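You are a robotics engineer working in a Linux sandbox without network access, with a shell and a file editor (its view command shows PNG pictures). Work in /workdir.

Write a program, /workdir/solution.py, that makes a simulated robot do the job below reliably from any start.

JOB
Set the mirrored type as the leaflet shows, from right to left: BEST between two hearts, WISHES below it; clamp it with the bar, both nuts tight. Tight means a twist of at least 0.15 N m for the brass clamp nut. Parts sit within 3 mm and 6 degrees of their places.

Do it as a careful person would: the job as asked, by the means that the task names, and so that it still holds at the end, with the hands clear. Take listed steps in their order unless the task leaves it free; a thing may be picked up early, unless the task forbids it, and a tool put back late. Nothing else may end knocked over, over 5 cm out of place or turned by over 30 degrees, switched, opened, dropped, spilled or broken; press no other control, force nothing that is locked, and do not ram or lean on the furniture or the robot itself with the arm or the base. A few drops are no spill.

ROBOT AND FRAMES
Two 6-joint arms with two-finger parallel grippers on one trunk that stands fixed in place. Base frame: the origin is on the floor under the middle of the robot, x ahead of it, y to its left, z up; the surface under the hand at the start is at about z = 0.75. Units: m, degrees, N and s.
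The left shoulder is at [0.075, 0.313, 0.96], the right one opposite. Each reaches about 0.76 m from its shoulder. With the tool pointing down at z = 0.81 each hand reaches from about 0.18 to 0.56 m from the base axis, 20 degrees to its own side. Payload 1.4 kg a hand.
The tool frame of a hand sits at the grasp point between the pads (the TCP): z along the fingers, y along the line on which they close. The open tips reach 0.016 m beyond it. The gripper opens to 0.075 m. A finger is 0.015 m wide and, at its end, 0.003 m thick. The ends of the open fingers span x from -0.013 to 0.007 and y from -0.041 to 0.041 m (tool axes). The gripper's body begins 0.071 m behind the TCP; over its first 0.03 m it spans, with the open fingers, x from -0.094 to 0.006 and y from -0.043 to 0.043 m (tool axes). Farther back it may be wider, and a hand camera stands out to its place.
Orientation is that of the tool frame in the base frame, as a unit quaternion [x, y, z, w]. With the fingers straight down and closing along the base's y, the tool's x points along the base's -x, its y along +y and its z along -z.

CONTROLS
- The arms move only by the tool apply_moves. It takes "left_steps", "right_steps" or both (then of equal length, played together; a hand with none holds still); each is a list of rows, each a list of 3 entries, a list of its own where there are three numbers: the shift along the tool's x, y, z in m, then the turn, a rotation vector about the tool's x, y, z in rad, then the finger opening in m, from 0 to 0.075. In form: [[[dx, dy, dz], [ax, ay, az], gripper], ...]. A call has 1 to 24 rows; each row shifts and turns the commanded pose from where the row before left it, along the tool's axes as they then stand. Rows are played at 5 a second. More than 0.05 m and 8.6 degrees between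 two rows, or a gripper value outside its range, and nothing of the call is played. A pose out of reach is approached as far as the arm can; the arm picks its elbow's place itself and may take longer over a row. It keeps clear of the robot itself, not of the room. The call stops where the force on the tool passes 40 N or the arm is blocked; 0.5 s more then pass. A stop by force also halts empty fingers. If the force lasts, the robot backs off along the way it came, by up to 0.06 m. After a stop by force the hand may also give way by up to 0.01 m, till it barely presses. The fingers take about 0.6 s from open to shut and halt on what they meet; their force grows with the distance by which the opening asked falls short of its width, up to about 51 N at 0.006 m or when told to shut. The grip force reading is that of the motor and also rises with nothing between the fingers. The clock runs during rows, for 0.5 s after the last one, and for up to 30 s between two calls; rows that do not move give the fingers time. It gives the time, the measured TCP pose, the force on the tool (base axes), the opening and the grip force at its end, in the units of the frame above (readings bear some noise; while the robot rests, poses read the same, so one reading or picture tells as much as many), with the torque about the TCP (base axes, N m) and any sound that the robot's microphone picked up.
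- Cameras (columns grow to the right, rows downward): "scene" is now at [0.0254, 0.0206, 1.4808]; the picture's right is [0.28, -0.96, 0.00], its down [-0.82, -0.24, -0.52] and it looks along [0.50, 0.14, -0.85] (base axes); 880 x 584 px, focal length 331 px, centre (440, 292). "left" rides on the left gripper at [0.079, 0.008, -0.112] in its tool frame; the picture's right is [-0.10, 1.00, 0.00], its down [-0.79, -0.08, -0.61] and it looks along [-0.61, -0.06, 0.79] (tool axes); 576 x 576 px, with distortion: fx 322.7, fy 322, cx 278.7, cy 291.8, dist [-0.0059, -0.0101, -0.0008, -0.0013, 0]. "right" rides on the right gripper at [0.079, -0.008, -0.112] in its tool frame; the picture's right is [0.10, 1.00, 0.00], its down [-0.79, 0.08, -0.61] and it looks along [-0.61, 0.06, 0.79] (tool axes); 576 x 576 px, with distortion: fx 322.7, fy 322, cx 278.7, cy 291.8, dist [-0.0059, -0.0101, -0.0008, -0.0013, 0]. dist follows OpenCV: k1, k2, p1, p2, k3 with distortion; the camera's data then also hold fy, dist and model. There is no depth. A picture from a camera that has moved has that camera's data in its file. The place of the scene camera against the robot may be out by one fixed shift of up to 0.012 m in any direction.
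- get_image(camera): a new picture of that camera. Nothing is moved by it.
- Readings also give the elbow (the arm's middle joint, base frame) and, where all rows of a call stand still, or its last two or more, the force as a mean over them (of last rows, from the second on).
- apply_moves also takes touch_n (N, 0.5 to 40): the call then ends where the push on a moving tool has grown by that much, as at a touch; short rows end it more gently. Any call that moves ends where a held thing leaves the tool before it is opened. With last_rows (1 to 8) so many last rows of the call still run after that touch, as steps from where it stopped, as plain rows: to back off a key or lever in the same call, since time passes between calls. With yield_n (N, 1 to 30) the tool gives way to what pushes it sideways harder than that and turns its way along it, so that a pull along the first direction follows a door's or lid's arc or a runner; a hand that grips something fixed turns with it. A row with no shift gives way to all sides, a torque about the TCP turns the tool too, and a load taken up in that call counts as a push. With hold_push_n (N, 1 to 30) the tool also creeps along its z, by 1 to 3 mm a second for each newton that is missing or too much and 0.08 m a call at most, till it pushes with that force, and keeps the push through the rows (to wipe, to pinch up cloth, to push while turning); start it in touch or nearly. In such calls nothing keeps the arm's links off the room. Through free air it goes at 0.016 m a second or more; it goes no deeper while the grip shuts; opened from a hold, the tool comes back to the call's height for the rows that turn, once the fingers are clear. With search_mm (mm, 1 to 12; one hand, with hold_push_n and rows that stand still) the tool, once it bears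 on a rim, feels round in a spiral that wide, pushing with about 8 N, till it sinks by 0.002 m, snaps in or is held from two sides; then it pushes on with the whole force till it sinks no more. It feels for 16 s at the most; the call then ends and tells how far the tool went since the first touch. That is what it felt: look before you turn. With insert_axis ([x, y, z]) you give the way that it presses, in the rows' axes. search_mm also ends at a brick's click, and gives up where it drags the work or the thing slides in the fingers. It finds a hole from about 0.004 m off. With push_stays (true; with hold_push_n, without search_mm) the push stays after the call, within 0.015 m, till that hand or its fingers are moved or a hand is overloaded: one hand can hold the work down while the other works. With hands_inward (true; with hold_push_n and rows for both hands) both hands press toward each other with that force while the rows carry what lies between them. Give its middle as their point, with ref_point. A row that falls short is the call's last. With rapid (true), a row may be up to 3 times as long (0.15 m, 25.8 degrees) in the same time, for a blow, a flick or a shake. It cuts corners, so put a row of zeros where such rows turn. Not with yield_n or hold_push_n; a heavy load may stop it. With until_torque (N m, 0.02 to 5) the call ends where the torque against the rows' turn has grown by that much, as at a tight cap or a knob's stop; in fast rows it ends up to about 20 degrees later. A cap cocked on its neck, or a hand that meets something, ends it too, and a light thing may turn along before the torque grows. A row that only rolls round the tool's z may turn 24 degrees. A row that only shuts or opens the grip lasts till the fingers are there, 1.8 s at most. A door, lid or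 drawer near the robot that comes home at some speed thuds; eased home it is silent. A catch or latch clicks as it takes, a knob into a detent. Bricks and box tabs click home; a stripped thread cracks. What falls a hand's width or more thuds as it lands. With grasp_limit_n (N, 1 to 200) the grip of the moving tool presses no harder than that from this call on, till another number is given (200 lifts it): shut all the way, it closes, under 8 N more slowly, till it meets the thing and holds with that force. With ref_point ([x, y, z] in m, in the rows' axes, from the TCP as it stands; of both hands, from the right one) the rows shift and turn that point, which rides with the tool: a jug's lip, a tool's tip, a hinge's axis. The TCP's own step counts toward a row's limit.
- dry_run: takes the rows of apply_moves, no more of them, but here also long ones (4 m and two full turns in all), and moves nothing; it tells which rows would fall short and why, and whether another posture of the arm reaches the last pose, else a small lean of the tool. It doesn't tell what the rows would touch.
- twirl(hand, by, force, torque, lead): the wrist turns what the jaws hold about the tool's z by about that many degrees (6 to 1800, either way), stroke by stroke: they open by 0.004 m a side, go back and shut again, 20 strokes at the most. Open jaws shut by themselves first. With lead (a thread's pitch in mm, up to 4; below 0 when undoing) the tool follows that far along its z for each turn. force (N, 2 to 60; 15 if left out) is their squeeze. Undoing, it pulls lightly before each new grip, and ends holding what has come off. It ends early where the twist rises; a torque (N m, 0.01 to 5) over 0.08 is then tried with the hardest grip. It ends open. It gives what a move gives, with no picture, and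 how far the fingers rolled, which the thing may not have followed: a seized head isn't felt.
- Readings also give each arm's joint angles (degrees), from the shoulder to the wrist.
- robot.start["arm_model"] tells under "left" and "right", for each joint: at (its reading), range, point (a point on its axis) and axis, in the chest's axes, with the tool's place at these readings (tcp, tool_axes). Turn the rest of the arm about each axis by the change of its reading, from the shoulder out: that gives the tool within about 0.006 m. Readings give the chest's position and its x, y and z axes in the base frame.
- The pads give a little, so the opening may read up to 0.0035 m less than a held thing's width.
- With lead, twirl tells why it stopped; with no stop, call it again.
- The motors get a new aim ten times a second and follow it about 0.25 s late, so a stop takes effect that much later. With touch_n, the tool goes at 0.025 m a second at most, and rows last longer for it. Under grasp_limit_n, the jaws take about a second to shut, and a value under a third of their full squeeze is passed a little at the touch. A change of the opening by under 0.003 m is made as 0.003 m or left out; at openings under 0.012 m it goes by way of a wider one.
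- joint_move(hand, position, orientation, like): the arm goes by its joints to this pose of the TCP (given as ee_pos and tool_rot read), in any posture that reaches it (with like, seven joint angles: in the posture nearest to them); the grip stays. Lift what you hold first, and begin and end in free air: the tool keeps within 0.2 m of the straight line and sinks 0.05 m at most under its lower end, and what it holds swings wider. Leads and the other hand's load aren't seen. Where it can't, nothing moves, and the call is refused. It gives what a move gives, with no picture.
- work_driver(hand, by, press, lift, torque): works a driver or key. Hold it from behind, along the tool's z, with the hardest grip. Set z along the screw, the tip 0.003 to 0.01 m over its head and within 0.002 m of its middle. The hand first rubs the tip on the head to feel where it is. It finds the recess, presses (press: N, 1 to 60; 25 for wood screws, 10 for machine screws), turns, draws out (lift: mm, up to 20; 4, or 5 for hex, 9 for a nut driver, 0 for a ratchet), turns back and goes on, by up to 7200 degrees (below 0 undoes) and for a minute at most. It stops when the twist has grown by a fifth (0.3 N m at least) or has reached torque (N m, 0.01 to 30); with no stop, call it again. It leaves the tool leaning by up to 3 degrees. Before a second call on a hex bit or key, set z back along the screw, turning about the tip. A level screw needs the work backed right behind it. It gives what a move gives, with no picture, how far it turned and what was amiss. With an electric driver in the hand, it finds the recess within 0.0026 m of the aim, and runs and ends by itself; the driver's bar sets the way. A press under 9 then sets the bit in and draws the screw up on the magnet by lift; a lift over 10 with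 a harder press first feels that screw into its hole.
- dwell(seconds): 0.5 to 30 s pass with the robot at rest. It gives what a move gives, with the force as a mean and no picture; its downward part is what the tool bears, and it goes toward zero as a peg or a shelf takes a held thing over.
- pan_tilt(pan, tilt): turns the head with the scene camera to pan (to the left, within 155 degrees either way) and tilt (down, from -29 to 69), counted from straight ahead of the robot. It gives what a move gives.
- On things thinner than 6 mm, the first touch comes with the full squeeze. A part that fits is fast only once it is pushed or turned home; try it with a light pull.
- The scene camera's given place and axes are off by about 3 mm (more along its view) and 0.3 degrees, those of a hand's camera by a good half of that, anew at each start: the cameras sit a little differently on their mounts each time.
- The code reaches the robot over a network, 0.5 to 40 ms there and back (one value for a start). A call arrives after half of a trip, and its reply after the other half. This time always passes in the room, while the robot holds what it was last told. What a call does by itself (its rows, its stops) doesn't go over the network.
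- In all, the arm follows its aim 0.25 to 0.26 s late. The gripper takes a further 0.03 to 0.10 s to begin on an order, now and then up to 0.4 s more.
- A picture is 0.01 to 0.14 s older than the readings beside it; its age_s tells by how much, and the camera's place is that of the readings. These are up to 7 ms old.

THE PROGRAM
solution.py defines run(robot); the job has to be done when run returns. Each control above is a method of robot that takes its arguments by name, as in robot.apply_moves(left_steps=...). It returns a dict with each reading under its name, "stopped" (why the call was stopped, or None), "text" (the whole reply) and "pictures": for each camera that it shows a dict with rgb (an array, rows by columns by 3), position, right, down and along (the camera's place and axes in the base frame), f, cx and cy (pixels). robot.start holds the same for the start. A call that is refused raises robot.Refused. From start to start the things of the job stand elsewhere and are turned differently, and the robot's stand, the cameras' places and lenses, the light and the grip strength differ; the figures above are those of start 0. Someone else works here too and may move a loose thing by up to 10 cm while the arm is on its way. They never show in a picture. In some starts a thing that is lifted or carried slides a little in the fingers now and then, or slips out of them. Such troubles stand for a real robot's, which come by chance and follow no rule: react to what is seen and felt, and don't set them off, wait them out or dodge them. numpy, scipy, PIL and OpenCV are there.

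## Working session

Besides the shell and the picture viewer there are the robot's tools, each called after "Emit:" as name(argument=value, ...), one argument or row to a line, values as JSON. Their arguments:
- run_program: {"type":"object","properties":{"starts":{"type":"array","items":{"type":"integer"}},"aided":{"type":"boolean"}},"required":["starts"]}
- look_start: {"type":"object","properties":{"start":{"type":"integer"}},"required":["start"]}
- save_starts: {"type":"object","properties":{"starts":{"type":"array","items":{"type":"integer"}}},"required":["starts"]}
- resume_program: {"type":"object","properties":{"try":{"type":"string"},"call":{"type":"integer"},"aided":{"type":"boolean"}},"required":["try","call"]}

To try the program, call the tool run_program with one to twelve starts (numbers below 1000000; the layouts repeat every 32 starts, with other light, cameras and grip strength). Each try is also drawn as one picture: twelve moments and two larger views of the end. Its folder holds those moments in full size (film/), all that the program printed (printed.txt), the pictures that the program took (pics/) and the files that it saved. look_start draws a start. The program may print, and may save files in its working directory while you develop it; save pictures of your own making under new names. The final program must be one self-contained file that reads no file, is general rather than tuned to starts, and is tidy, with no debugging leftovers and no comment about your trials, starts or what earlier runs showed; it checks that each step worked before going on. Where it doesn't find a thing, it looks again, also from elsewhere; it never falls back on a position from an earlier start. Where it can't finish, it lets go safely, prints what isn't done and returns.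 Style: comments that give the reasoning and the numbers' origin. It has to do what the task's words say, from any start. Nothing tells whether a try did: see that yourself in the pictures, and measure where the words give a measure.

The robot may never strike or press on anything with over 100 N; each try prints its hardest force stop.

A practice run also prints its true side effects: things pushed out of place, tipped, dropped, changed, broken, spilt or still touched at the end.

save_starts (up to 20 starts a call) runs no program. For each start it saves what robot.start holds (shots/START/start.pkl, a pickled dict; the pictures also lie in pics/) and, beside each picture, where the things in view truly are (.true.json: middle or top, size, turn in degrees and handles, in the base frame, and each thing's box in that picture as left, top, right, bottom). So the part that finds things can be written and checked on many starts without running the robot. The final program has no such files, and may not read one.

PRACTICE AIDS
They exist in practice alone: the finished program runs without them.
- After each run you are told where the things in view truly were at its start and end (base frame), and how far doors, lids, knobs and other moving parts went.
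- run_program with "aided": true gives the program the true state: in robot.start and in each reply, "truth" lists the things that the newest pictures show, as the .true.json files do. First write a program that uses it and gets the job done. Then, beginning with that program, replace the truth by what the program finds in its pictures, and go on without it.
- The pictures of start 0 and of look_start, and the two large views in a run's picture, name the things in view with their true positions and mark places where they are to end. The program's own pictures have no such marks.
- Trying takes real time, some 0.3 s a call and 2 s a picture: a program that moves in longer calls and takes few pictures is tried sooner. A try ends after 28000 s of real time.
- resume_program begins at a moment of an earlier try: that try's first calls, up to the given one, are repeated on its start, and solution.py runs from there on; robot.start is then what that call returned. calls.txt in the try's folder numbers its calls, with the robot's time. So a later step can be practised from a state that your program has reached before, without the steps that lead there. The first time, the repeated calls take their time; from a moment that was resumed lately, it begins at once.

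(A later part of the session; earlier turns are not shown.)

View /tmp/a.png

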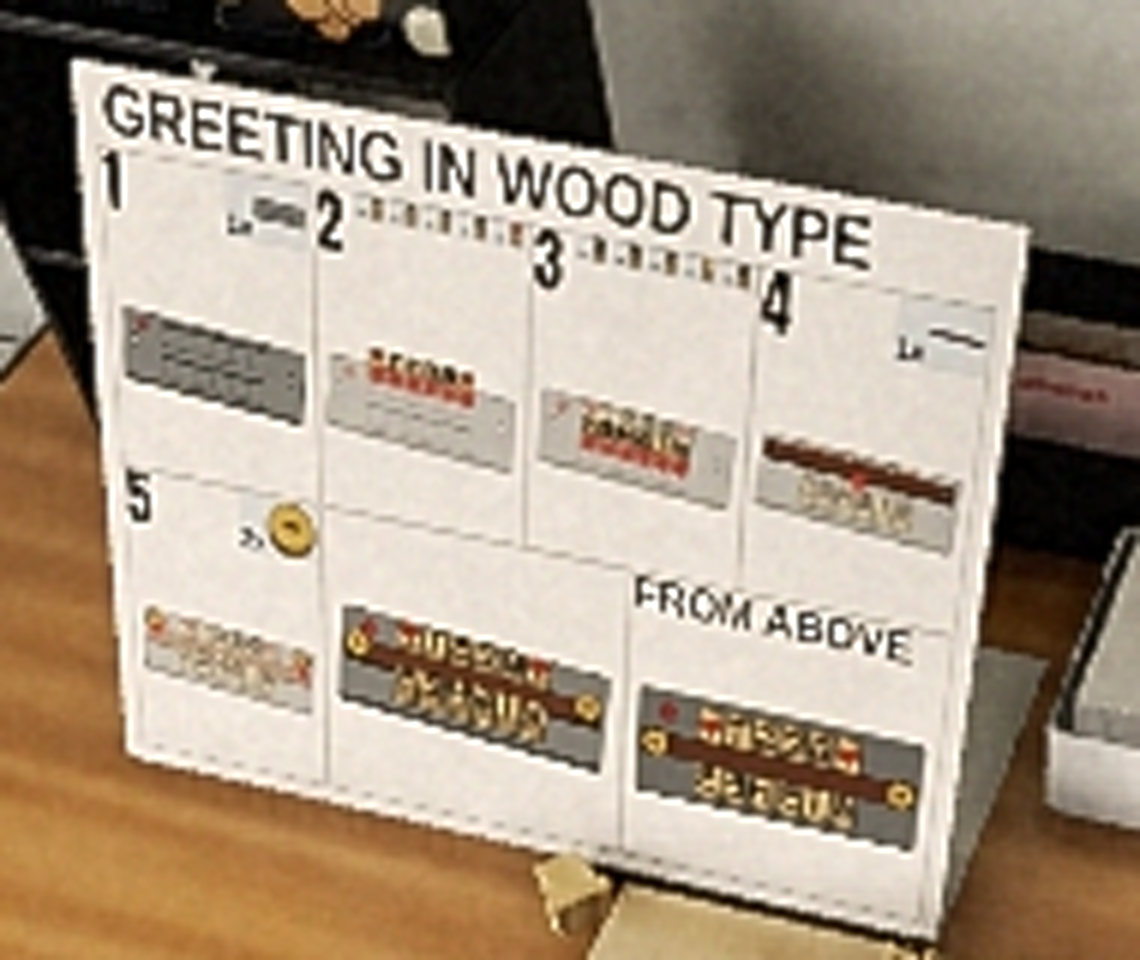

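View /tmp/b.png

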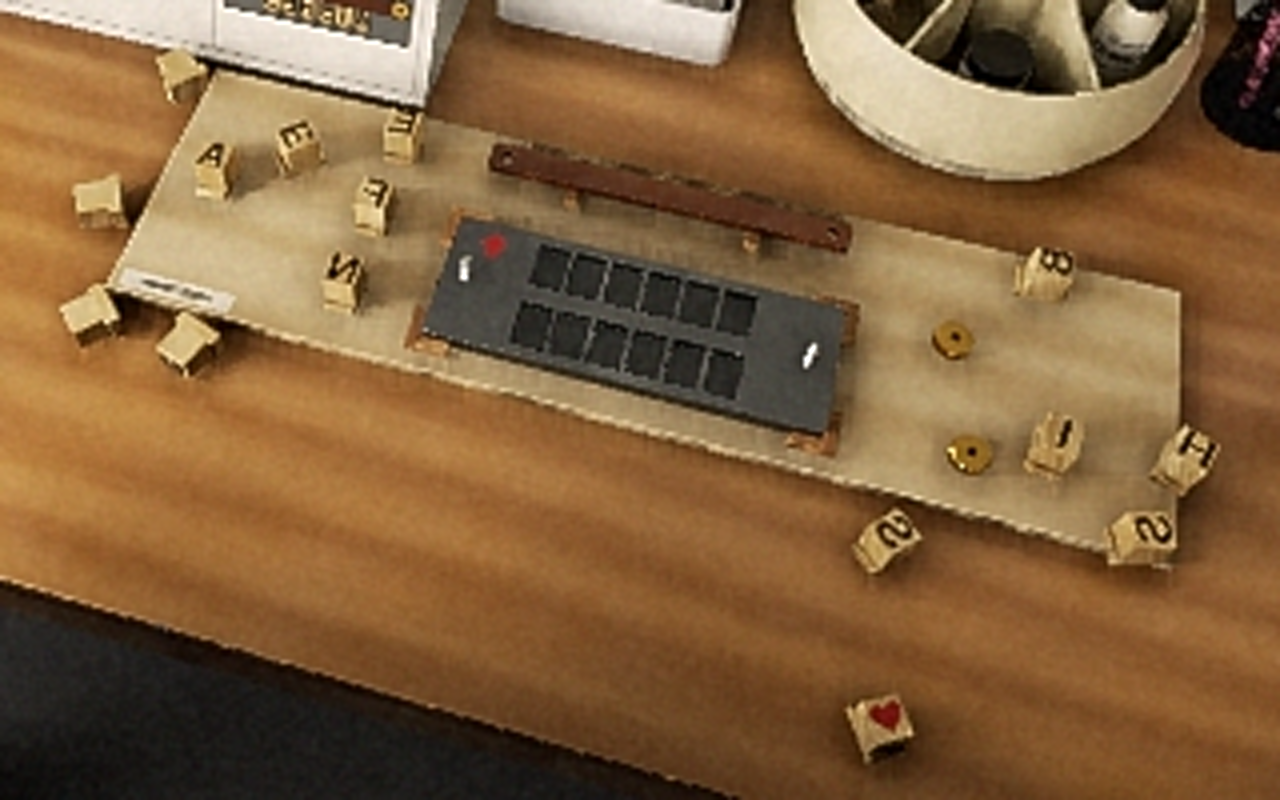

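```bash
cd /workdir; cat > survey.py <<'E'
import json,glob
for s in range(8,32):
    T={}
    for c in ['scene','left','right']:
        for t in json.load(open(f'shots/{s}/pics/000_{c}.true.json'))['things']:
            T[(t['name'],tuple(t['centre']))]=t
    print('--',s,len(T),'; '.join(f"{t['name'].replace(' type block','').replace('letter ','').replace('brass clamp ','')} {t['centre'][0]*1000:.0f},{t['centre'][1]*1000:.0f},{t['centre'][2]*1000-750:.0f} y{t.get('yaw',999):.0f}{' T%d'%t['tilt'] if t.get('tilt') else ''}" for t in T.values()))
E
python3 survey.py; python3 - <<'E'
import json
seen={}
for s in range(32):
    for c in ['scene','left','right']:
        for t in json.load(open(f'/workdir/shots/{s}/pics/000_{c}.true.json'))['things']:
            if t['name'] not in seen or 'yaw' not in t: 
                seen[t['name']]=t; print(s,t)
E
```

```text
-- 8 16 heart 484,374,15 y67; b 502,-185,24 y159; e 586,331,20 y38 T24; s 599,-190,24 y-90; t 567,232,24 y28; heart 573,-235,24 y46; w 526,316,24 y104; i 480,-315,24 y-15; s 477,-251,24 y-95; h 394,-266,15 y152; e 599,170,24 y-90; s 479,280,24 y-90; clamp bar 601,-10,21 y-90; nut 353,-186,5 y-1; nut 574,-319,14 y134; desk top left drawer 462,539,-114 y999
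-- 9 16 heart 460,243,10 y67 T90; b 491,-422,24 y-79; e 515,113,24 y-131; s 507,-300,24 y-106; t 418,224,10 y-45 T90; heart 560,-419,24 y88; w 571,118,24 y-157; i 363,-277,15 y-132; s 380,-446,15 y-123; h 609,-273,24 y172; e 607,58,24 y127; s 465,115,24 y44; clamp bar 601,-110,21 y-90; nut 407,-385,5 y-1; steel type chase 505,-110,25 y-90; wood type board 535,-110,8 y-90
-- 10 16 b 519,-144,24 y107; e 457,446,10 y-107 T90; s 553,-252,20 y31 T23; heart 378,-206,15 y-45; i 525,-190,24 y-2; s 496,-77,24 y139; h 597,-82,24 y66; e 599,270,24 y-90; s 527,432,20 y-145 T23; clamp bar 601,90,21 y-90; nut 384,-106,5 y132; nut 300,-77,5 y93; n 479,270,24 y-90; steel type chase 505,90,25 y-90; f 539,270,24 y-90; desk top right drawer 462,-462,-114 y999
-- 11 16 heart 415,292,10 y-173 T90; b 566,-185,24 y167; e 590,160,24 y-83; s 454,-290,24 y-60; t 613,286,24 y-19; heart 490,-371,10 y-107 T90; w 485,219,24 y19; i 346,-252,15 y124; s 603,-371,10 y-178 T90; h 494,-196,24 y61; e 405,190,10 y139 T90; s 484,303,24 y-104; clamp bar 601,-10,21 y-90; nut 319,-175,5 y-123; nut 542,-278,14 y63; a 539,280,24 y-90
-- 12 16 heart 429,275,24 y-90; b 549,-147,24 y0; e 549,330,24 y-90; s 298,-135,15 y-134; t 558,288,24 y0; heart 511,-269,24 y10; w 360,312,10 y109 T90; i 426,-217,24 y-154; s 505,-175,24 y-66; h 391,-152,24 y-178; e 549,220,24 y-90; s 505,391,10 y79 T90; clamp bar 551,40,21 y-90; nut 427,-280,14 y166; nut 436,-156,14 y-75; n 429,220,24 y-90
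-- 13 16 heart 357,243,10 y-156 T90; b 435,-216,24 y-95; e 553,380,21 y145 T27; s 318,-202,15 y119; t 554,303,24 y149; heart 488,-124,24 y150; w 478,398,10 y-55 T90; i 345,-143,15 y-4; s 442,-285,24 y97; h 543,-155,24 y-22; e 560,253,24 y-56; s 444,399,10 y18 T90; clamp bar 551,40,21 y-90; nut 385,-286,11 y158 T47; nut 524,-286,14 y98; n 429,220,24 y-90
-- 14 16 heart 461,260,24 y104; b 450,-174,24 y28; e 541,226,24 y62; s 426,-272,20 y-132 T20; t 600,137,24 y90; heart 544,-293,24 y66; w 417,335,10 y118 T90; i 413,-349,10 y78 T90; s 517,-172,24 y74; h 546,-234,24 y-134; e 405,225,10 y-96 T90; s 548,346,10 y134 T90; clamp bar 601,-10,21 y-90; nut 598,-303,14 y44; nut 482,-230,14 y133; n 479,170,24 y-90
-- 15 16 heart 554,347,10 y161 T90; b 295,-192,15 y-171; e 519,349,10 y99 T90; s 410,-239,10 y4 T90; t 567,216,24 y24; heart 512,-265,24 y99; w 496,228,24 y8; i 457,-354,20 y27 T22; s 506,-176,24 y-93; h 610,-313,24 y57; e 599,170,24 y-90; s 446,217,24 y-92; clamp bar 601,-10,21 y-90; nut 373,-285,5 y40; nut 554,-309,14 y-36; n 479,170,24 y-90
-- 16 16 heart 479,275,24 y-90; b 514,-125,24 y47; e 595,355,24 y-48; s 405,-176,15 y84; t 543,389,10 y89 T90; heart 456,-325,10 y10 T90; w 605,263,24 y-2; i 592,-308,15 y-75; s 580,-153,24 y114; h 520,-226,24 y166; e 482,324,24 y114; s 480,391,10 y105 T90; clamp bar 601,40,21 y-90; nut 441,-239,14 y-88; nut 578,-198,14 y-102; a 539,330,24 y-90
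-- 17 16 heart 355,306,14 y-105 T100; b 377,-314,10 y69 T90; e 559,193,24 y140; s 450,-236,24 y144; t 549,275,24 y-90; heart 294,-135,15 y28; w 404,381,21 y142 T25; i 284,-185,15 y119; s 543,-147,24 y-22; h 467,-315,10 y122 T90; e 505,274,24 y100; s 429,330,24 y-90; clamp bar 551,40,21 y-90; nut 435,-153,14 y117; nut 381,-234,8 y139 T26; n 429,220,24 y-90
-- 18 16 heart 502,211,24 y20; b 558,-249,24 y117; e 475,160,20 y-50 T30; s 389,-268,15 y-73; t 647,237,24 y-9; heart 610,-416,10 y55 T90; w 551,301,10 y145 T90; i 440,-303,15 y86; s 497,-358,24 y-113; h 499,-249,24 y-163; e 466,88,10 y2 T90; s 511,260,24 y44; clamp bar 651,-60,21 y-90; nut 552,-332,14 y-7; nut 628,-328,14 y-2; desk top left drawer 512,489,-114 y999
-- 19 16 heart 444,264,24 y-134; b 596,-172,24 y32; e 549,223,24 y21; s 537,-179,24 y53; t 603,332,20 y-146 T23; heart 603,-243,24 y159; w 463,342,10 y68 T90; i 395,-179,15 y172; s 531,-376,14 y6 T100; h 458,-321,24 y141; e 599,170,24 y-90; s 419,206,10 y170 T90; clamp bar 601,-10,21 y-90; nut 577,-352,12 y-4 T90; nut 379,-284,5 y-105; a 539,280,24 y-90
-- 20 16 heart 562,195,24 y163; b 393,-127,24 y1; e 466,414,14 y13 T100; s 549,-140,24 y-90; t 549,275,24 y-90; heart 236,-175,15 y-160; i 321,-190,15 y153; s 398,-192,24 y168; h 441,-173,24 y71; e 362,228,10 y72 T90; s 420,318,24 y110; clamp bar 551,40,21 y-90; nut 426,-285,14 y-143; nut 502,-284,14 y-173; n 429,220,24 y-90; f 489,220,24 y-90
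-- 21 16 heart 534,335,19 y1 T22; b 470,-182,24 y11; e 426,253,20 y-82 T25; s 454,-231,24 y26; t 594,263,24 y-88; heart 402,-284,15 y109; w 495,266,24 y176; i 555,-352,15 y-92; s 497,-362,15 y-32; h 586,-170,24 y-33; e 609,212,24 y62; s 410,319,10 y-145 T90; clamp bar 601,-10,21 y-90; nut 592,-250,14 y156; nut 548,-239,14 y-150; desk top right drawer 462,-562,-114 y999
-- 22 16 heart 490,243,10 y-6 T90; b 456,-456,19 y161 T23; e 599,180,24 y-90; s 586,-283,24 y111; t 487,119,24 y46; heart 549,-475,10 y73 T90; w 454,246,10 y123 T90; i 536,-314,24 y-44; s 359,-290,15 y127; h 460,-273,24 y-42; e 554,137,24 y-144; s 564,218,24 y82; clamp bar 601,-110,21 y-90; nut 518,-403,14 y67; nut 605,-367,14 y23; desk top left drawer 462,439,-114 y999
-- 23 16 heart 443,284,24 y109; b 440,-199,24 y-24; e 549,330,24 y-90; s 427,-143,24 y54; t 549,275,24 y-90; heart 515,-171,24 y146; w 511,369,24 y92; i 224,-172,15 y-68; s 449,-309,15 y-95; h 504,-233,24 y38; e 549,220,24 y-90; s 441,357,24 y-63; clamp bar 551,40,21 y-90; nut 287,-158,5 y54; nut 393,-238,14 y-143; a 489,330,24 y-90
-- 24 16 heart 484,443,10 y4 T90; b 306,-111,15 y44; e 360,439,10 y-11 T90; s 530,-114,24 y87; heart 558,-253,15 y99; w 401,311,24 y-34; i 485,-111,24 y-17; s 559,-159,24 y-160; h 392,-186,24 y3; e 549,270,24 y-90; s 555,393,24 y174; clamp bar 551,90,21 y-90; nut 364,-76,5 y-64; nut 446,-256,5 y-87; n 429,270,24 y-90; f 489,270,24 y-90
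-- 25 16 heart 548,281,24 y-60; b 400,-269,24 y-139; e 566,189,24 y93; s 440,-137,24 y-135; t 507,397,10 y-52 T90; heart 540,-307,15 y3; w 430,267,24 y114; i 553,-129,24 y1; s 352,-203,10 y24 T90; h 549,-192,24 y-90; e 437,339,24 y96; s 483,287,24 y-104; clamp bar 551,40,21 y-90; nut 485,-217,14 y-77; nut 336,-125,5 y66; a 489,330,24 y-90
-- 26 16 heart 402,276,24 y125; b 407,-223,24 y-18; e 549,330,24 y-90; s 549,-140,24 y-90; t 413,326,24 y-113; heart 475,-272,24 y119; w 458,272,24 y104; i 232,-202,15 y-7; s 557,-275,24 y1; h 482,-192,24 y-88; e 544,368,24 y-176; s 357,232,10 y-62 T90; clamp bar 551,40,21 y-90; nut 353,-182,5 y165; nut 455,-141,14 y28; n 429,220,24 y-90
-- 27 16 heart 457,367,24 y96; b 489,-196,24 y40; e 552,355,24 y-96; s 361,-196,10 y-178 T90; t 369,245,10 y54 T90; heart 575,-319,10 y79 T90; w 474,288,24 y175; i 441,-246,24 y39; s 541,-185,24 y15; h 474,-314,10 y36 T90; e 549,220,24 y-90; s 427,290,24 y-19; clamp bar 551,40,21 y-90; nut 296,-202,5 y-106; nut 446,-121,14 y120; n 429,220,24 y-90
-- 28 16 heart 535,320,24 y-157; b 375,-227,20 y-111 T20; e 501,263,24 y76; s 528,-151,24 y-137; t 353,327,10 y-164 T90; heart 400,-132,24 y142; w 442,315,24 y-86; i 461,-188,24 y-44; s 252,-186,15 y81; h 557,-209,24 y-60; e 549,220,24 y-90; s 544,392,10 y-51 T90; clamp bar 551,40,21 y-90; nut 530,-273,14 y59; nut 428,-310,5 y-76; a 489,330,24 y-90
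-- 29 16 heart 429,275,24 y-90; b 278,-156,15 y144; e 549,330,24 y-90; s 431,-181,24 y-112; t 539,266,24 y32; heart 448,-273,24 y-36; w 489,275,24 y-90; i 327,-164,15 y24; s 485,-169,24 y41; h 534,-212,24 y121; e 557,200,24 y-118; s 366,226,10 y5 T90; clamp bar 551,40,21 y-90; nut 502,-283,14 y-67; nut 347,-238,5 y-173; a 489,330,24 y-90
-- 30 16 heart 430,261,24 y-6; b 329,-222,15 y45; e 419,384,19 y-178 T24; s 516,-314,10 y-50 T90; t 549,275,24 y-90; heart 368,-152,10 y167 T90; w 377,230,20 y-126 T21; i 535,-143,24 y-8; s 517,-251,24 y-112; h 436,-172,24 y-107; e 404,311,24 y148; s 478,369,24 y-108; clamp bar 551,40,21 y-90; nut 403,-269,14 y-151; nut 454,-235,14 y-59; steel type chase 455,40,25 y-90
-- 31 16 heart 479,225,24 y-90; b 568,-242,24 y-46; e 542,232,24 y-12; s 478,-233,24 y24; t 545,341,10 y-103 T90; heart 594,-329,24 y-141; w 579,227,24 y-179; i 468,-371,10 y81 T90; s 340,-213,15 y163; h 402,-212,15 y160; e 487,311,24 y-41; s 493,266,24 y74; clamp bar 601,-10,21 y-90; nut 506,-350,8 y-106 T25; nut 366,-295,5 y138; a 539,280,24 y-90
0 {'name': 'heart type block', 'centre': [0.367, 0.367, 0.76], 'size': [0.02, 0.03, 0.03], 'yaw': 137.0, 'tilt': 90, 'foot_top_z': [0.75, 0.77], 'box': [335, 291, 351, 307]}
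0 {'name': 'letter b type block', 'centre': [0.557, -0.202, 0.774], 'size': [0.02, 0.03, 0.03], 'yaw': 0.0, 'tilt': 0, 'foot_top_z': [0.759, 0.789], 'box': [574, 282, 589, 296]}
0 {'name': 'letter e type block', 'centre': [0.519, 0.284, 0.774], 'size': [0.02, 0.03, 0.03], 'yaw': 43.0, 'tilt': 0, 'foot_top_z': [0.759, 0.789], 'box': [389, 250, 402, 265]}
0 {'name': 'letter s type block', 'centre': [0.357, -0.13, 0.765], 'size': [0.02, 0.03, 0.03], 'yaw': -133.0, 'tilt': 0, 'foot_top_z': [0.75, 0.78], 'box': [533, 347, 550, 364]}
0 {'name': 'letter t type block', 'centre': [0.448, 0.399, 0.76], 'size': [0.02, 0.03, 0.03], 'yaw': -176.0, 'tilt': 90, 'foot_top_z': [0.75, 0.77], 'box': [338, 263, 352, 277]}
0 {'name': 'letter w type block', 'centre': [0.567, 0.391, 0.76], 'size': [0.02, 0.03, 0.03], 'yaw': 109.0, 'tilt': 90, 'foot_top_z': [0.75, 0.77], 'box': [359, 232, 373, 246]}
0 {'name': 'letter i type block', 'centre': [0.439, -0.214, 0.774], 'size': [0.02, 0.03, 0.03], 'yaw': -100.0, 'tilt': 0, 'foot_top_z': [0.759, 0.789], 'box': [576, 323, 591, 341]}
0 {'name': 'letter h type block', 'centre': [0.451, -0.287, 0.774], 'size': [0.02, 0.03, 0.03], 'yaw': 69.0, 'tilt': 0, 'foot_top_z': [0.759, 0.789], 'box': [607, 327, 625, 344]}
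0 {'name': 'clamp bar', 'centre': [0.551, 0.04, 0.771], 'size': [0.24, 0.02, 0.008], 'yaw': -90.0, 'tilt': 0, 'foot_top_z': [0.767, 0.775], 'box': [442, 256, 533, 284]}
0 {'name': 'brass clamp nut', 'centre': [0.499, -0.152, 0.764], 'size': [0.024, 0.024, 0.01], 'yaw': 17.0, 'tilt': 0, 'foot_top_z': [0.759, 0.769], 'box': [553, 300, 564, 310]}
0 {'name': 'letter a type block', 'centre': [0.489, 0.33, 0.774], 'size': [0.02, 0.03, 0.03], 'yaw': -90.0, 'tilt': 0, 'foot_top_z': [0.759, 0.789], 'box': [368, 255, 381, 270]}
1 {'name': 'letter n type block', 'centre': [0.429, 0.22, 0.774], 'size': [0.02, 0.03, 0.03], 'yaw': -90.0, 'tilt': 0, 'foot_top_z': [0.759, 0.789], 'box': [336, 277, 350, 294]}
3 {'name': 'steel type chase', 'centre': [0.505, 0.04, 0.775], 'size': [0.25, 0.09, 0.033], 'yaw': -90.0, 'tilt': 0, 'foot_top_z': [0.759, 0.792], 'box': [437, 319, 544, 370]}
4 {'name': 'letter f type block', 'centre': [0.539, 0.22, 0.774], 'size': [0.02, 0.03, 0.03], 'yaw': -90.0, 'tilt': 0, 'foot_top_z': [0.759, 0.789]}
4 {'name': 'wood type board', 'centre': [0.535, 0.04, 0.758], 'size': [0.66, 0.19, 0.017], 'yaw': -90.0, 'tilt': 0, 'foot_top_z': [0.75, 0.767], 'box': [265, 227, 574, 300]}
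8 {'name': 'desk top left drawer', 'centre': [0.462, 0.539, 0.636], 'handles': [[0.251, 0.539, 0.654]], 'moves': 'slides', 'axis': [-1.0, 0.0, 0.0], 'now': 0.0, 'shut_open': [0.0, 0.33], 'box': [125, 344, 268, 374]}
8 {'name': 'desk top left drawer', 'centre': [0.462, 0.539, 0.636], 'handles': [[0.251, 0.539, 0.654]], 'moves': 'slides', 'axis': [-1.0, 0.0, 0.0], 'now': 0.0, 'shut_open': [0.0, 0.33], 'box': [300, 109, 328, 120]}
8 {'name': 'desk top left drawer', 'centre': [0.462, 0.539, 0.636], 'handles': [[0.251, 0.539, 0.654]], 'moves': 'slides', 'axis': [-1.0, 0.0, 0.0], 'now': 0.0, 'shut_open': [0.0, 0.33]}
10 {'name': 'desk top right drawer', 'centre': [0.462, -0.462, 0.636], 'handles': [[0.251, -0.462, 0.654]], 'moves': 'slides', 'axis': [-1.0, 0.0, 0.0], 'now': 0.0, 'shut_open': [0.0, 0.33], 'box': [598, 391, 748, 409]}
10 {'name': 'desk top right drawer', 'centre': [0.462, -0.462, 0.636], 'handles': [[0.251, -0.462, 0.654]], 'moves': 'slides', 'axis': [-1.0, 0.0, 0.0], 'now': 0.0, 'shut_open': [0.0, 0.33]}
10 {'name': 'desk top right drawer', 'centre': [0.462, -0.462, 0.636], 'handles': [[0.251, -0.462, 0.654]], 'moves': 'slides', 'axis': [-1.0, 0.0, 0.0], 'now': 0.0, 'shut_open': [0.0, 0.33]}
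18 {'name': 'desk top left drawer', 'centre': [0.512, 0.489, 0.636], 'handles': [[0.301, 0.489, 0.654]], 'moves': 'slides', 'axis': [-1.0, 0.0, 0.0], 'now': 0.0, 'shut_open': [0.0, 0.33], 'box': [17, 480, 233, 522]}
18 {'name': 'desk top left drawer', 'centre': [0.512, 0.489, 0.636], 'handles': [[0.301, 0.489, 0.654]], 'moves': 'slides', 'axis': [-1.0, 0.0, 0.0], 'now': 0.0, 'shut_open': [0.0, 0.33], 'box': [183, 135, 437, 164]}
18 {'name': 'desk top left drawer', 'centre': [0.512, 0.489, 0.636], 'handles': [[0.301, 0.489, 0.654]], 'moves': 'slides', 'axis': [-1.0, 0.0, 0.0], 'now': 0.0, 'shut_open': [0.0, 0.33]}
21 {'name': 'desk top right drawer', 'centre': [0.462, -0.562, 0.636], 'handles': [[0.251, -0.562, 0.654]], 'moves': 'slides', 'axis': [-1.0, 0.0, 0.0], 'now': 0.0, 'shut_open': [0.0, 0.33], 'box': [675, 500, 826, 514]}
21 {'name': 'desk top right drawer', 'centre': [0.462, -0.562, 0.636], 'handles': [[0.251, -0.562, 0.654]], 'moves': 'slides', 'axis': [-1.0, 0.0, 0.0], 'now': 0.0, 'shut_open': [0.0, 0.33]}
21 {'name': 'desk top right drawer', 'centre': [0.462, -0.562, 0.636], 'handles': [[0.251, -0.562, 0.654]], 'moves': 'slides', 'axis': [-1.0, 0.0, 0.0], 'now': 0.0, 'shut_open': [0.0, 0.33], 'box': [175, 84, 199, 88]}
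22 {'name': 'desk top left drawer', 'centre': [0.462, 0.439, 0.636], 'handles': [[0.251, 0.439, 0.654]], 'moves': 'slides', 'axis': [-1.0, 0.0, 0.0], 'now': 0.0, 'shut_open': [0.0, 0.33], 'box': [68, 487, 249, 516]}
22 {'name': 'desk top left drawer', 'centre': [0.462, 0.439, 0.636], 'handles': [[0.251, 0.439, 0.654]], 'moves': 'slides', 'axis': [-1.0, 0.0, 0.0], 'now': 0.0, 'shut_open': [0.0, 0.33]}
22 {'name': 'desk top left drawer', 'centre': [0.462, 0.439, 0.636], 'handles': [[0.251, 0.439, 0.654]], 'moves': 'slides', 'axis': [-1.0, 0.0, 0.0], 'now': 0.0, 'shut_open': [0.0, 0.33]}
```

```bash
mkdir -p /workdir/dev && cd /workdir && cat > solution.py <<'E'
import numpy as np, time, os, pickle
from scipy.spatial.transform import Rotation as Rot
def pose(r,h):
    return np.array(r[h+'_ee_pos']), Rot.from_quat(r[h+'_tool_rot']).as_matrix()
def down(yaw,tilt=0):
    R0=np.array([[-1,0,0],[0,1,0],[0,0,-1.]])
    return Rot.from_euler('z',yaw,degrees=True).as_matrix()@Rot.from_euler('y',-tilt,degrees=True).as_matrix()@R0
def rows(p,R,p1,R1,g):
    rv=Rot.from_matrix(R.T@R1).as_rotvec()
    n=int(max(1,np.ceil(np.linalg.norm(p1-p)/0.04),np.ceil(np.linalg.norm(rv)/0.14)))
    out=[];Rk=R
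    for i in range(n):
        out.append([(Rk.T@(p1-p)/n).tolist(),(rv/n).tolist(),g]); Rk=Rk@Rot.from_rotvec(rv/n).as_matrix()
    return out
def run(robot):
    print(os.getcwd(),os.listdir('.'),[a for a in dir(robot) if not a.startswith('_')])
    r=robot.start
    cmd={h:pose(r,h) for h in('left','right')}
    def go(h,p,R,g=0.075):
        t=time.time()
        rw=rows(*cmd[h],np.array(p),R,g)
        r=robot.apply_moves(**{h+'_steps':rw})
        cmd[h]=(np.array(p),R)
        pm,Rm=pose(r,h)
        print('go',h,p,len(rw),'err',np.round((pm-p)*1000,1),np.round(Rot.from_matrix(Rm@R.T).as_rotvec(degrees=True),1),'t',round(time.time()-t,2),r['clock'],list(r['pictures']),r['stopped'],r[h+'_ft_force'],r[h+'_joint angles'])
        return r
    def pic(c):
        t=time.time(); r=robot.get_image(camera=c); print('pic',c,time.time()-t,r.get('clock'),list(r.keys())); return r
    r=go('left',[0.45,0.04,0.90],down(0)); print(r['text']); print(r.keys())
    r=pic('left'); print(r['text'])
    go('left',[0.45,0.04,0.90],down(0))
    go('left',[0.45,0.04,0.90],down(0))
    go('left',[0.455,0.04,0.83],down(0));pic('left')
    go('left',[0.455,0.04,0.83],down(-90));pic('left')
    go('left',[0.455,0.04,0.9],down(-90));pic('left')
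    go('left',[0.42,0.27,0.88],down(0));pic('left')
    go('left',[0.40,0.33,0.83],down(0));pic('left')
    go('left',[0.44,0.22,0.83],down(0));pic('left')
    go('left',[0.50,0.28,0.90],down(0,30));pic('left')
    print(robot.dry_run(left_steps=[[[0,0,0.3],[0,0,0],0.07],[[-0.3,0,0.],[0,0,0],0.07]]))
    go('left',[0.3,0.4,0.98],down(0))
    go('right',[0.42,-0.2,0.88],down(0));pic('right')
    go('right',[0.44,-0.18,0.82],down(0));pic('right')
    go('right',[0.44,-0.18,0.9],down(0),0.02);pic('right')
    go('right',[0.53,0.0,0.85],down(45),0.0);pic('right')
    pic('scene')
E
```

```text
(no output)
```

Emit:
run_program(
  starts=[0],
  aided=true,
)

```text
start 0: the program ran to its end; ended at 23 s after 29 calls; force stops 0; side effects: none; picture: runs/004_start0/film.png
truly, at the start (base frame, m): heart type block middle [0.367, 0.367, 0.76], turned 137.0 degrees; letter b type block middle [0.557, -0.202, 0.774], turned 0.0 degrees; letter e type block middle [0.519, 0.284, 0.774], turned 43.0 degrees; letter s type block middle [0.357, -0.13, 0.765], turned -133.0 degrees; letter t type block middle [0.448, 0.399, 0.76], turned -176.0 degrees; heart type block middle [0.254, -0.139, 0.765], turned -60.0 degrees; letter w type block middle [0.567, 0.391, 0.76], turned 109.0 degrees; letter i type block middle [0.439, -0.214, 0.774], turned -100.0 degrees; letter s type block middle [0.394, -0.264, 0.774], turned 16.0 degrees; letter h type block middle [0.451, -0.287, 0.774], turned 69.0 degrees; letter e type block middle [0.549, 0.22, 0.774], turned -90.0 degrees; letter s type block middle [0.364, 0.301, 0.76], turned -14.0 degrees; clamp bar middle [0.551, 0.04, 0.771], turned -90.0 degrees; brass clamp nut middle [0.499, -0.152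, 0.764], turned 17.0 degrees; brass clamp nut middle [0.424, -0.169, 0.764], turned -164.0 degrees; letter a type block middle [0.489, 0.33, 0.774], turned -90.0 degrees
truly, at the end (base frame, m): heart type block middle [0.367, 0.367, 0.76], turned 137.0 degrees; letter b type block middle [0.557, -0.202, 0.774], turned 0.0 degrees; letter e type block middle [0.519, 0.284, 0.774], turned 43.0 degrees; letter s type block middle [0.357, -0.13, 0.765], turned -133.0 degrees; letter t type block middle [0.448, 0.399, 0.76], turned -176.0 degrees; heart type block middle [0.254, -0.139, 0.765], turned -60.0 degrees; letter w type block middle [0.567, 0.391, 0.76], turned 109.0 degrees; letter i type block middle [0.439, -0.214, 0.774], turned -100.0 degrees; letter s type block middle [0.394, -0.264, 0.774], turned 16.0 degrees; letter e type block middle [0.549, 0.22, 0.774], turned -90.0 degrees; letter s type block middle [0.364, 0.301, 0.76], turned -14.0 degrees; clamp bar middle [0.551, 0.04, 0.771], turned -90.0 degrees; brass clamp nut middle [0.499, -0.152, 0.764], turned 17.0 degrees; brass clamp nut middle [0.424, -0.169, 0.764], turned -164.0 degrees; steel type chase middle [0.455, 0.04, 0.775], turned -90.0 degrees; wood type board middle [0.485, 0.04, 0.758], turned -90.0 degrees
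 {'name': 'letter i type block', 'centre': [0.439, -0.214, 0.774], 'size': [0.02, 0.03, 0.03], 'yaw': -100.0, 'tilt': 0, 'foot_top_z': [0.759, 0.789]}, {'name': 'letter s type block', 'centre': [0.394, -0.264, 0.774], 'size': [0.02, 0.03, 0.03], 'yaw': 16.0, 'tilt': 0, 'foot_top_z': [0.759, 0.789]}, {'name': 'letter h type block', 'centre': [0.451, -0.287, 0.774], 'size': [0.02, 0.03, 0.03], 'yaw': 69.0, 'tilt': 0, 'foot_top_z': [0.759, 0.789]}, {'name': 'letter e type block', 'centre': [0.549, 0.22, 0.774], 'size': [0.02, 0.03, 0.03], 'yaw': -90.0, 'tilt': 0, 'foot_top_z': [0.759, 0.789]}, {'name': 'letter s type block', 'centre': [0.364, 0.301, 0.76], 'size': [0.02, 0.03, 0.03], 'yaw': -14.0, 'tilt': 90, 'foot_top_z': [0.75, 0.77]}, {'name': 'clamp bar', 'centre': [0.551, 0.04, 0.771], 'size': [0.24, 0.02, 0.008], 'yaw': -90.0, 'tilt': 0, 'foot_top_z': [0.767, 0.775]}, {'name': 'brass clamp nut', 'centre': [0.499, -0.152, 0.764], 'size': [0.024, 0.024, 0.01], 'yaw': 17.0, 'tilt': 0, 'foot_top_z': [0.759, 0.769]}, {'name': 'brass clamp nut', 'centre': [0.424, -0.169, 0.764], 'size': [0.024, 0.024, 0.01], 'yaw': -164.0, 'tilt': 0, 'foot_top_z': [0.759, 0.769]}, {'name': 'letter a type block', 'centre': [0.489, 0.33, 0.774], 'size': [0.02, 0.03, 0.03], 'yaw': -90.0, 'tilt': 0, 'foot_top_z': [0.759, 0.789]}], 'pictures': {}}
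go left [0.3, 0.4, 0.98] 7 err [-6.4  9.4 -1.9] [-0.5 -0.1  0.1] t 1.78 18.0 [] None [3.7, 1.3, 0.7] [-21.8, 5.8, 0.0, 99.0, 75.4, 89.5, -21.7]
go right [0.42, -0.2, 0.88] 8 err [-2.6  0.   2.6] [0.1 0.3 0.2] t 2.34 20.1 [] None [-5.9, -1.8, -0.6] [14.0, 34.3, 0.0, 82.1, 63.8, 89.8, 13.8]
pic right 0.9035563468933105 None ['stopped', 'text', 'taken', 'truth', 'pictures']
go right [0.44, -0.18, 0.82] 2 err [-3.9  0.4  2.7] [0.1 0.5 0.1] t 0.97 21.1 [] None [-2.6, -0.7, -0.1] [15.9, 43.7, 0.0, 80.5, 56.2, 89.8, 15.8]
pic right 0.8694453239440918 None ['stopped', 'text', 'taken', 'truth', 'pictures']
go right [0.44, -0.18, 0.9] 3 err [-2.4  0.6 -1.3] [-0.1  0.6  0. ] t 1.21 22.2 [] None [-3.9, -0.9, -0.5] [15.9, 40.1, 0.0, 69.1, 71.5, 89.9, 16.0]
pic right 1.2235610485076904 None ['stopped', 'text', 'taken', 'truth', 'pictures']
go right [0.53, 0.0, 0.85] 6 err [-52.8 -98.9  27.9] [ -0.2   0.3 -24.7] t 1.2 23.4 [] None [5.7, 2.4, 0.5] [25.2, 66.4, 0.0, 25.5, 88.5, 90.0, 4.9]
pic right 1.5014047622680664 None ['stopped', 'text', 'taken', 'truth', 'pictures']
pic scene 0.9479916095733643 None ['stopped', 'text', 'taken', 'truth', 'pictures']
```

```bash
cd /workdir/runs/004_start0; ls . pics film; cut -c1-330 printed.txt | head -70; head -20 calls.txt | cut -c1-200
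```

```text
.:
calls.txt
film
film.png
pics
printed.txt
solution.py

film:
00_0s.png
01_6s.png
02_6s.png
03_12s.png
04_12s.png
05_18s.png
06_18s.png
07_23s.png
08_23s.png
09_23s.png
10_23s.png
11_23s.png

pics:
000_left.json
000_left.png
000_right.json
000_right.png
000_scene.json
000_scene.png
002_left.json
002_left.png
007_left.json
007_left.png
009_left.json
009_left.png
011_left.json
011_left.png
014_left.json
014_left.png
016_left.json
016_left.png
018_left.json
018_left.png
020_left.json
020_left.png
025_right.json
025_right.png
027_right.json
027_right.png
029_right.json
029_right.png
032_right.json
032_right.png
033_scene.json
033_scene.png
/workdir/runs/004_start0 ['.link', 'solution.py', 'printed.txt', 'pics'] ['Refused', 'start']
go left [0.45, 0.04, 0.9] 13 err [22.9 -5.   5.1] [-4.2 -7.   0. ] t 3.76 3.2 [] None [-7.6, 5.0, -5.0] [30.0, 59.1, 0.0, 32.6, 80.0, 89.8, 30.1]
clock: 3.2
left_ee_pos: [0.4729, 0.035, 0.9051]
left_tool_rot: [0.0, 0.997, -0.037, 0.061]
left_ft_force: [-7.6, 5.0, -5.0]
left_ft_torque: [-0.28, -0.42, -0.05]
left_finger_gap: 0.075
left_gripper_force: 0.0
left_joint angles: [30.0, 59.1, 0.0, 32.6, 80.0, 89.8, 30.1]
left_elbow: [0.273, 0.1771, 1.096]
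left hand out of reach, approached as far as the arm can: row 13 (row 13: joint 4 at its end (1 is at the shoulder); short by 0.011 m and 0.0 degrees)
right_ee_pos: [0.2837, -0.4341, 1.0207]
right_tool_rot: [0.003, 1.0, -0.01, 0.003]
right_ft_force: [0.0, 0.4, 0.2]
right_ft_torque: [-0.02, 0.02, -0.03]
right_finger_gap: 0.075
right_gripper_force: 0.0
right_joint angles: [-26.2, 5.9, 0.0, 89.1, 84.3, 90.8, -25.9]
right_elbow: [0.102, -0.3211, 1.2229]
left joints allow a turn about the tool's z of: [0.0, -90.0]
chest position: [-0.0001, -0.0001, 0.9601]
chest axes: [[1.0, 0.0, 0.0], [0.0, 1.0, 0.0], [0.0, 0.0, 1.0]]
head pan, tilt: [16.1, 58.7]
dict_keys(['stopped', 'text', 'clock', 'left_ee_pos', 'left_tool_rot', 'left_ft_force', 'left_ft_torque', 'left_finger_gap', 'left_gripper_force', 'left_joint angles', 'left_elbow', 'left hand out of reach, approached as far as the arm can', 'right_ee_pos', 'right_tool_rot', 'right_ft_force', 'right_ft_torque', 'right_finger_gap
pic left 1.0514614582061768 None ['stopped', 'text', 'taken', 'truth', 'pictures']
taken
go left [0.45, 0.04, 0.9] 1 err [25.1 -5.9  0.1] [-4.5 -7.5 -0.1] t 0.89 3.9 [] None [-3.2, 2.0, -3.6] [30.0, 58.7, 0.0, 34.5, 78.0, 89.8, 30.0]
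go left [0.45, 0.04, 0.9] 1 err [29.2 -8.1  1.9] [-5.  -8.4  0. ] t 0.88 4.6 [] None [-6.5, 4.6, -2.7] [30.0, 59.2, 0.0, 33.2, 77.9, 89.8, 30.0]
go left [0.455, 0.04, 0.83] 2 err [-5.5 10.  -2.2] [-0.1  0.2  0.1] t 1.18 5.5 [] None [6.9, -3.8, 0.4] [29.9, 60.5, 0.0, 48.3, 71.4, 89.8, 30.0]
pic left 1.165278673171997 None ['stopped', 'text', 'taken', 'truth', 'pictures']
go left [0.455, 0.04, 0.83] 12 err [-6.  10.6 -0.7] [-0.1  0.1  0.5] t 2.97 8.5 [] None [5.0, -5.4, -0.3] [36.9, 55.7, 0.0, 56.9, 67.4, 89.9, -52.6]
pic left 0.9264798164367676 None ['stopped', 'text', 'taken', 'truth', 'pictures']
go left [0.455, 0.04, 0.9] 2 err [2.4 5.9 5.7] [-1.8 -2.3  0.5] t 1.01 9.5 [] None [-7.2, 5.1, -1.8] [36.8, 54.4, 0.0, 41.7, 80.9, 89.9, -52.8]
pic left 0.8393502235412598 None ['stopped', 'text', 'taken', 'truth', 'pictures']
go left [0.42, 0.27, 0.88] 12 err [-7.8  9.5 -2.8] [ 0.   0.1 -0.3] t 2.51 12.4 [] None [1.1, 0.6, -0.6] [3.0, 30.7, 0.0, 89.0, 60.4, 90.0, 2.7]
pic left 1.1901507377624512 None ['stopped', 'text', 'taken', 'truth', 'pictures']
go left [0.4, 0.33, 0.83] 3 err [-3.8  7.7  0.2] [ 0.  -0.5  0. ] t 1.18 13.6 [] None [1.1, 0.0, 0.5] [-5.7, 31.0, 0.0, 100.0, 48.5, 90.0, -5.7]
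pic left 0.7133612632751465 None ['stopped', 'text', 'taken', 'truth', 'pictures']
go left [0.44, 0.22, 0.83] 3 err [-6.4  8.7  1.4] [-0.3 -0.6  0. ] t 0.98 14.7 [] None [-4.6, 2.2, -0.1] [9.6, 39.1, 0.0, 86.2, 54.0, 89.8, 9.6]
pic left 0.7398388385772705 None ['stopped', 'text', 'taken', 'truth', 'pictures']
go left [0.5, 0.28, 0.9] 4 err [-6.6  7.4 -1.3] [-0.3  0.1  0.2] t 1.19 16.1 [] None [4.5, -0.3, 0.3] [1.8, 20.5, 0.0, 101.4, 28.3, 90.7, 1.8]
pic left 0.8832108974456787 None ['stopped', 'text', 'taken', 'truth', 'pictures']
{'stopped': None, 'text': 'left hand would fall short: row 2 (row 2: the arm is stretched; short by 0.267 m and 0.0 degrees; no clear posture reaches the last pose from here)', 'left hand would fall short': 'row 2 (row 2: the arm is stretched; short by 0.267 m and 0.0 degrees; no clear posture reaches the last pose from here)', 
go left [0.3, 0.4, 0.98] 7 err [-6.4  9.4 -1.9] [-0.5 -0.1  0.1] t 1.78 18.0 [] None [3.7, 1.3, 0.7] [-21.8, 5.8, 0.0, 99.0, 75.4, 89.5, -21.7]
go right [0.42, -0.2, 0.88] 8 err [-2.6  0.   2.6] [0.1 0.3 0.2] t 2.34 20.1 [] None [-5.9, -1.8, -0.6] [14.0, 34.3, 0.0, 82.1, 63.8, 89.8, 13.8]
pic right 0.9035563468933105 None ['stopped', 'text', 'taken', 'truth', 'pictures']
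go right [0.44, -0.18, 0.82] 2 err [-3.9  0.4  2.7] [0.1 0.5 0.1] t 0.97 21.1 [] None [-2.6, -0.7, -0.1] [15.9, 43.7, 0.0, 80.5, 56.2, 89.8, 15.8]
pic right 0.8694453239440918 None ['stopped', 'text', 'taken', 'truth', 'pictures']
go right [0.44, -0.18, 0.9] 3 err [-2.4  0.6 -1.3] [-0.1  0.6  0. ] t 1.21 22.2 [] None [-3.9, -0.9, -0.5] [15.9, 40.1, 0.0, 69.1, 71.5, 89.9, 16.0]
pic right 1.2235610485076904 None ['stopped', 'text', 'taken', 'truth', 'pictures']
go right [0.53, 0.0, 0.85] 6 err [-52.8 -98.9  27.9] [ -0.2   0.3 -24.7] t 1.2 23.4 [] None [5.7, 2.4, 0.5] [25.2, 66.4, 0.0, 25.5, 88.5, 90.0, 4.9]
pic right 1.5014047622680664 None ['stopped', 'text', 'taken', 'truth', 'pictures']
pic scene 0.9479916095733643 None ['stopped', 'text', 'taken', 'truth', 'pictures']
1 3.2 s apply_moves
2 3.2 s get_image
3 3.9 s apply_moves
4 4.6 s apply_moves
5 5.5 s apply_moves
6 5.5 s get_image
7 8.5 s apply_moves
8 8.5 s get_image
9 9.5 s apply_moves
10 9.5 s get_image
11 12.4 s apply_moves
12 12.5 s get_image
13 13.6 s apply_moves
14 13.6 s get_image
15 14.7 s apply_moves
16 14.8 s get_image
17 16.1 s apply_moves
18 16.1 s get_image
19 16.1 s dry_run
20 18.0 s apply_moves
```

```bash
cd /workdir; cat > dev/mont.py <<'E'
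import sys,cv2,numpy as np
def mont(ims,cols,out,scale=1):
    h=max(i.shape[0] for i in ims); w=max(i.shape[1] for i in ims)
    rows=(len(ims)+cols-1)//cols
    M=np.zeros((rows*h,cols*w,3),np.uint8)
    for k,i in enumerate(ims):
        M[k//cols*h:k//cols*h+i.shape[0],k%cols*w:k%cols*w+i.shape[1]]=i
    if scale!=1: M=cv2.resize(M,None,fx=scale,fy=scale,interpolation=cv2.INTER_AREA if scale<1 else cv2.INTER_CUBIC)
    cv2.imwrite(out,M)
if __name__=='__main__':
    out,cols,scale=sys.argv[1],int(sys.argv[2]),float(sys.argv[3])
    ims=[]
    for f in sys.argv[4:]:
        i=cv2.imread(f); cv2.putText(i,f.split('/')[-1],(5,20),0,0.7,(0,255,0),2); ims.append(i)
    mont(ims,cols,out,scale)
E
P=runs/004_start0/pics; python3 dev/mont.py /tmp/a.png 2 1.3 $P/002_left.png $P/007_left.png $P/009_left.png $P/011_left.png;python3 dev/mont.py /tmp/b.png 2 1.3 $P/014_left.png $P/016_left.png $P/020_left.png $P/027_right.png
```

```text
(no output)
```

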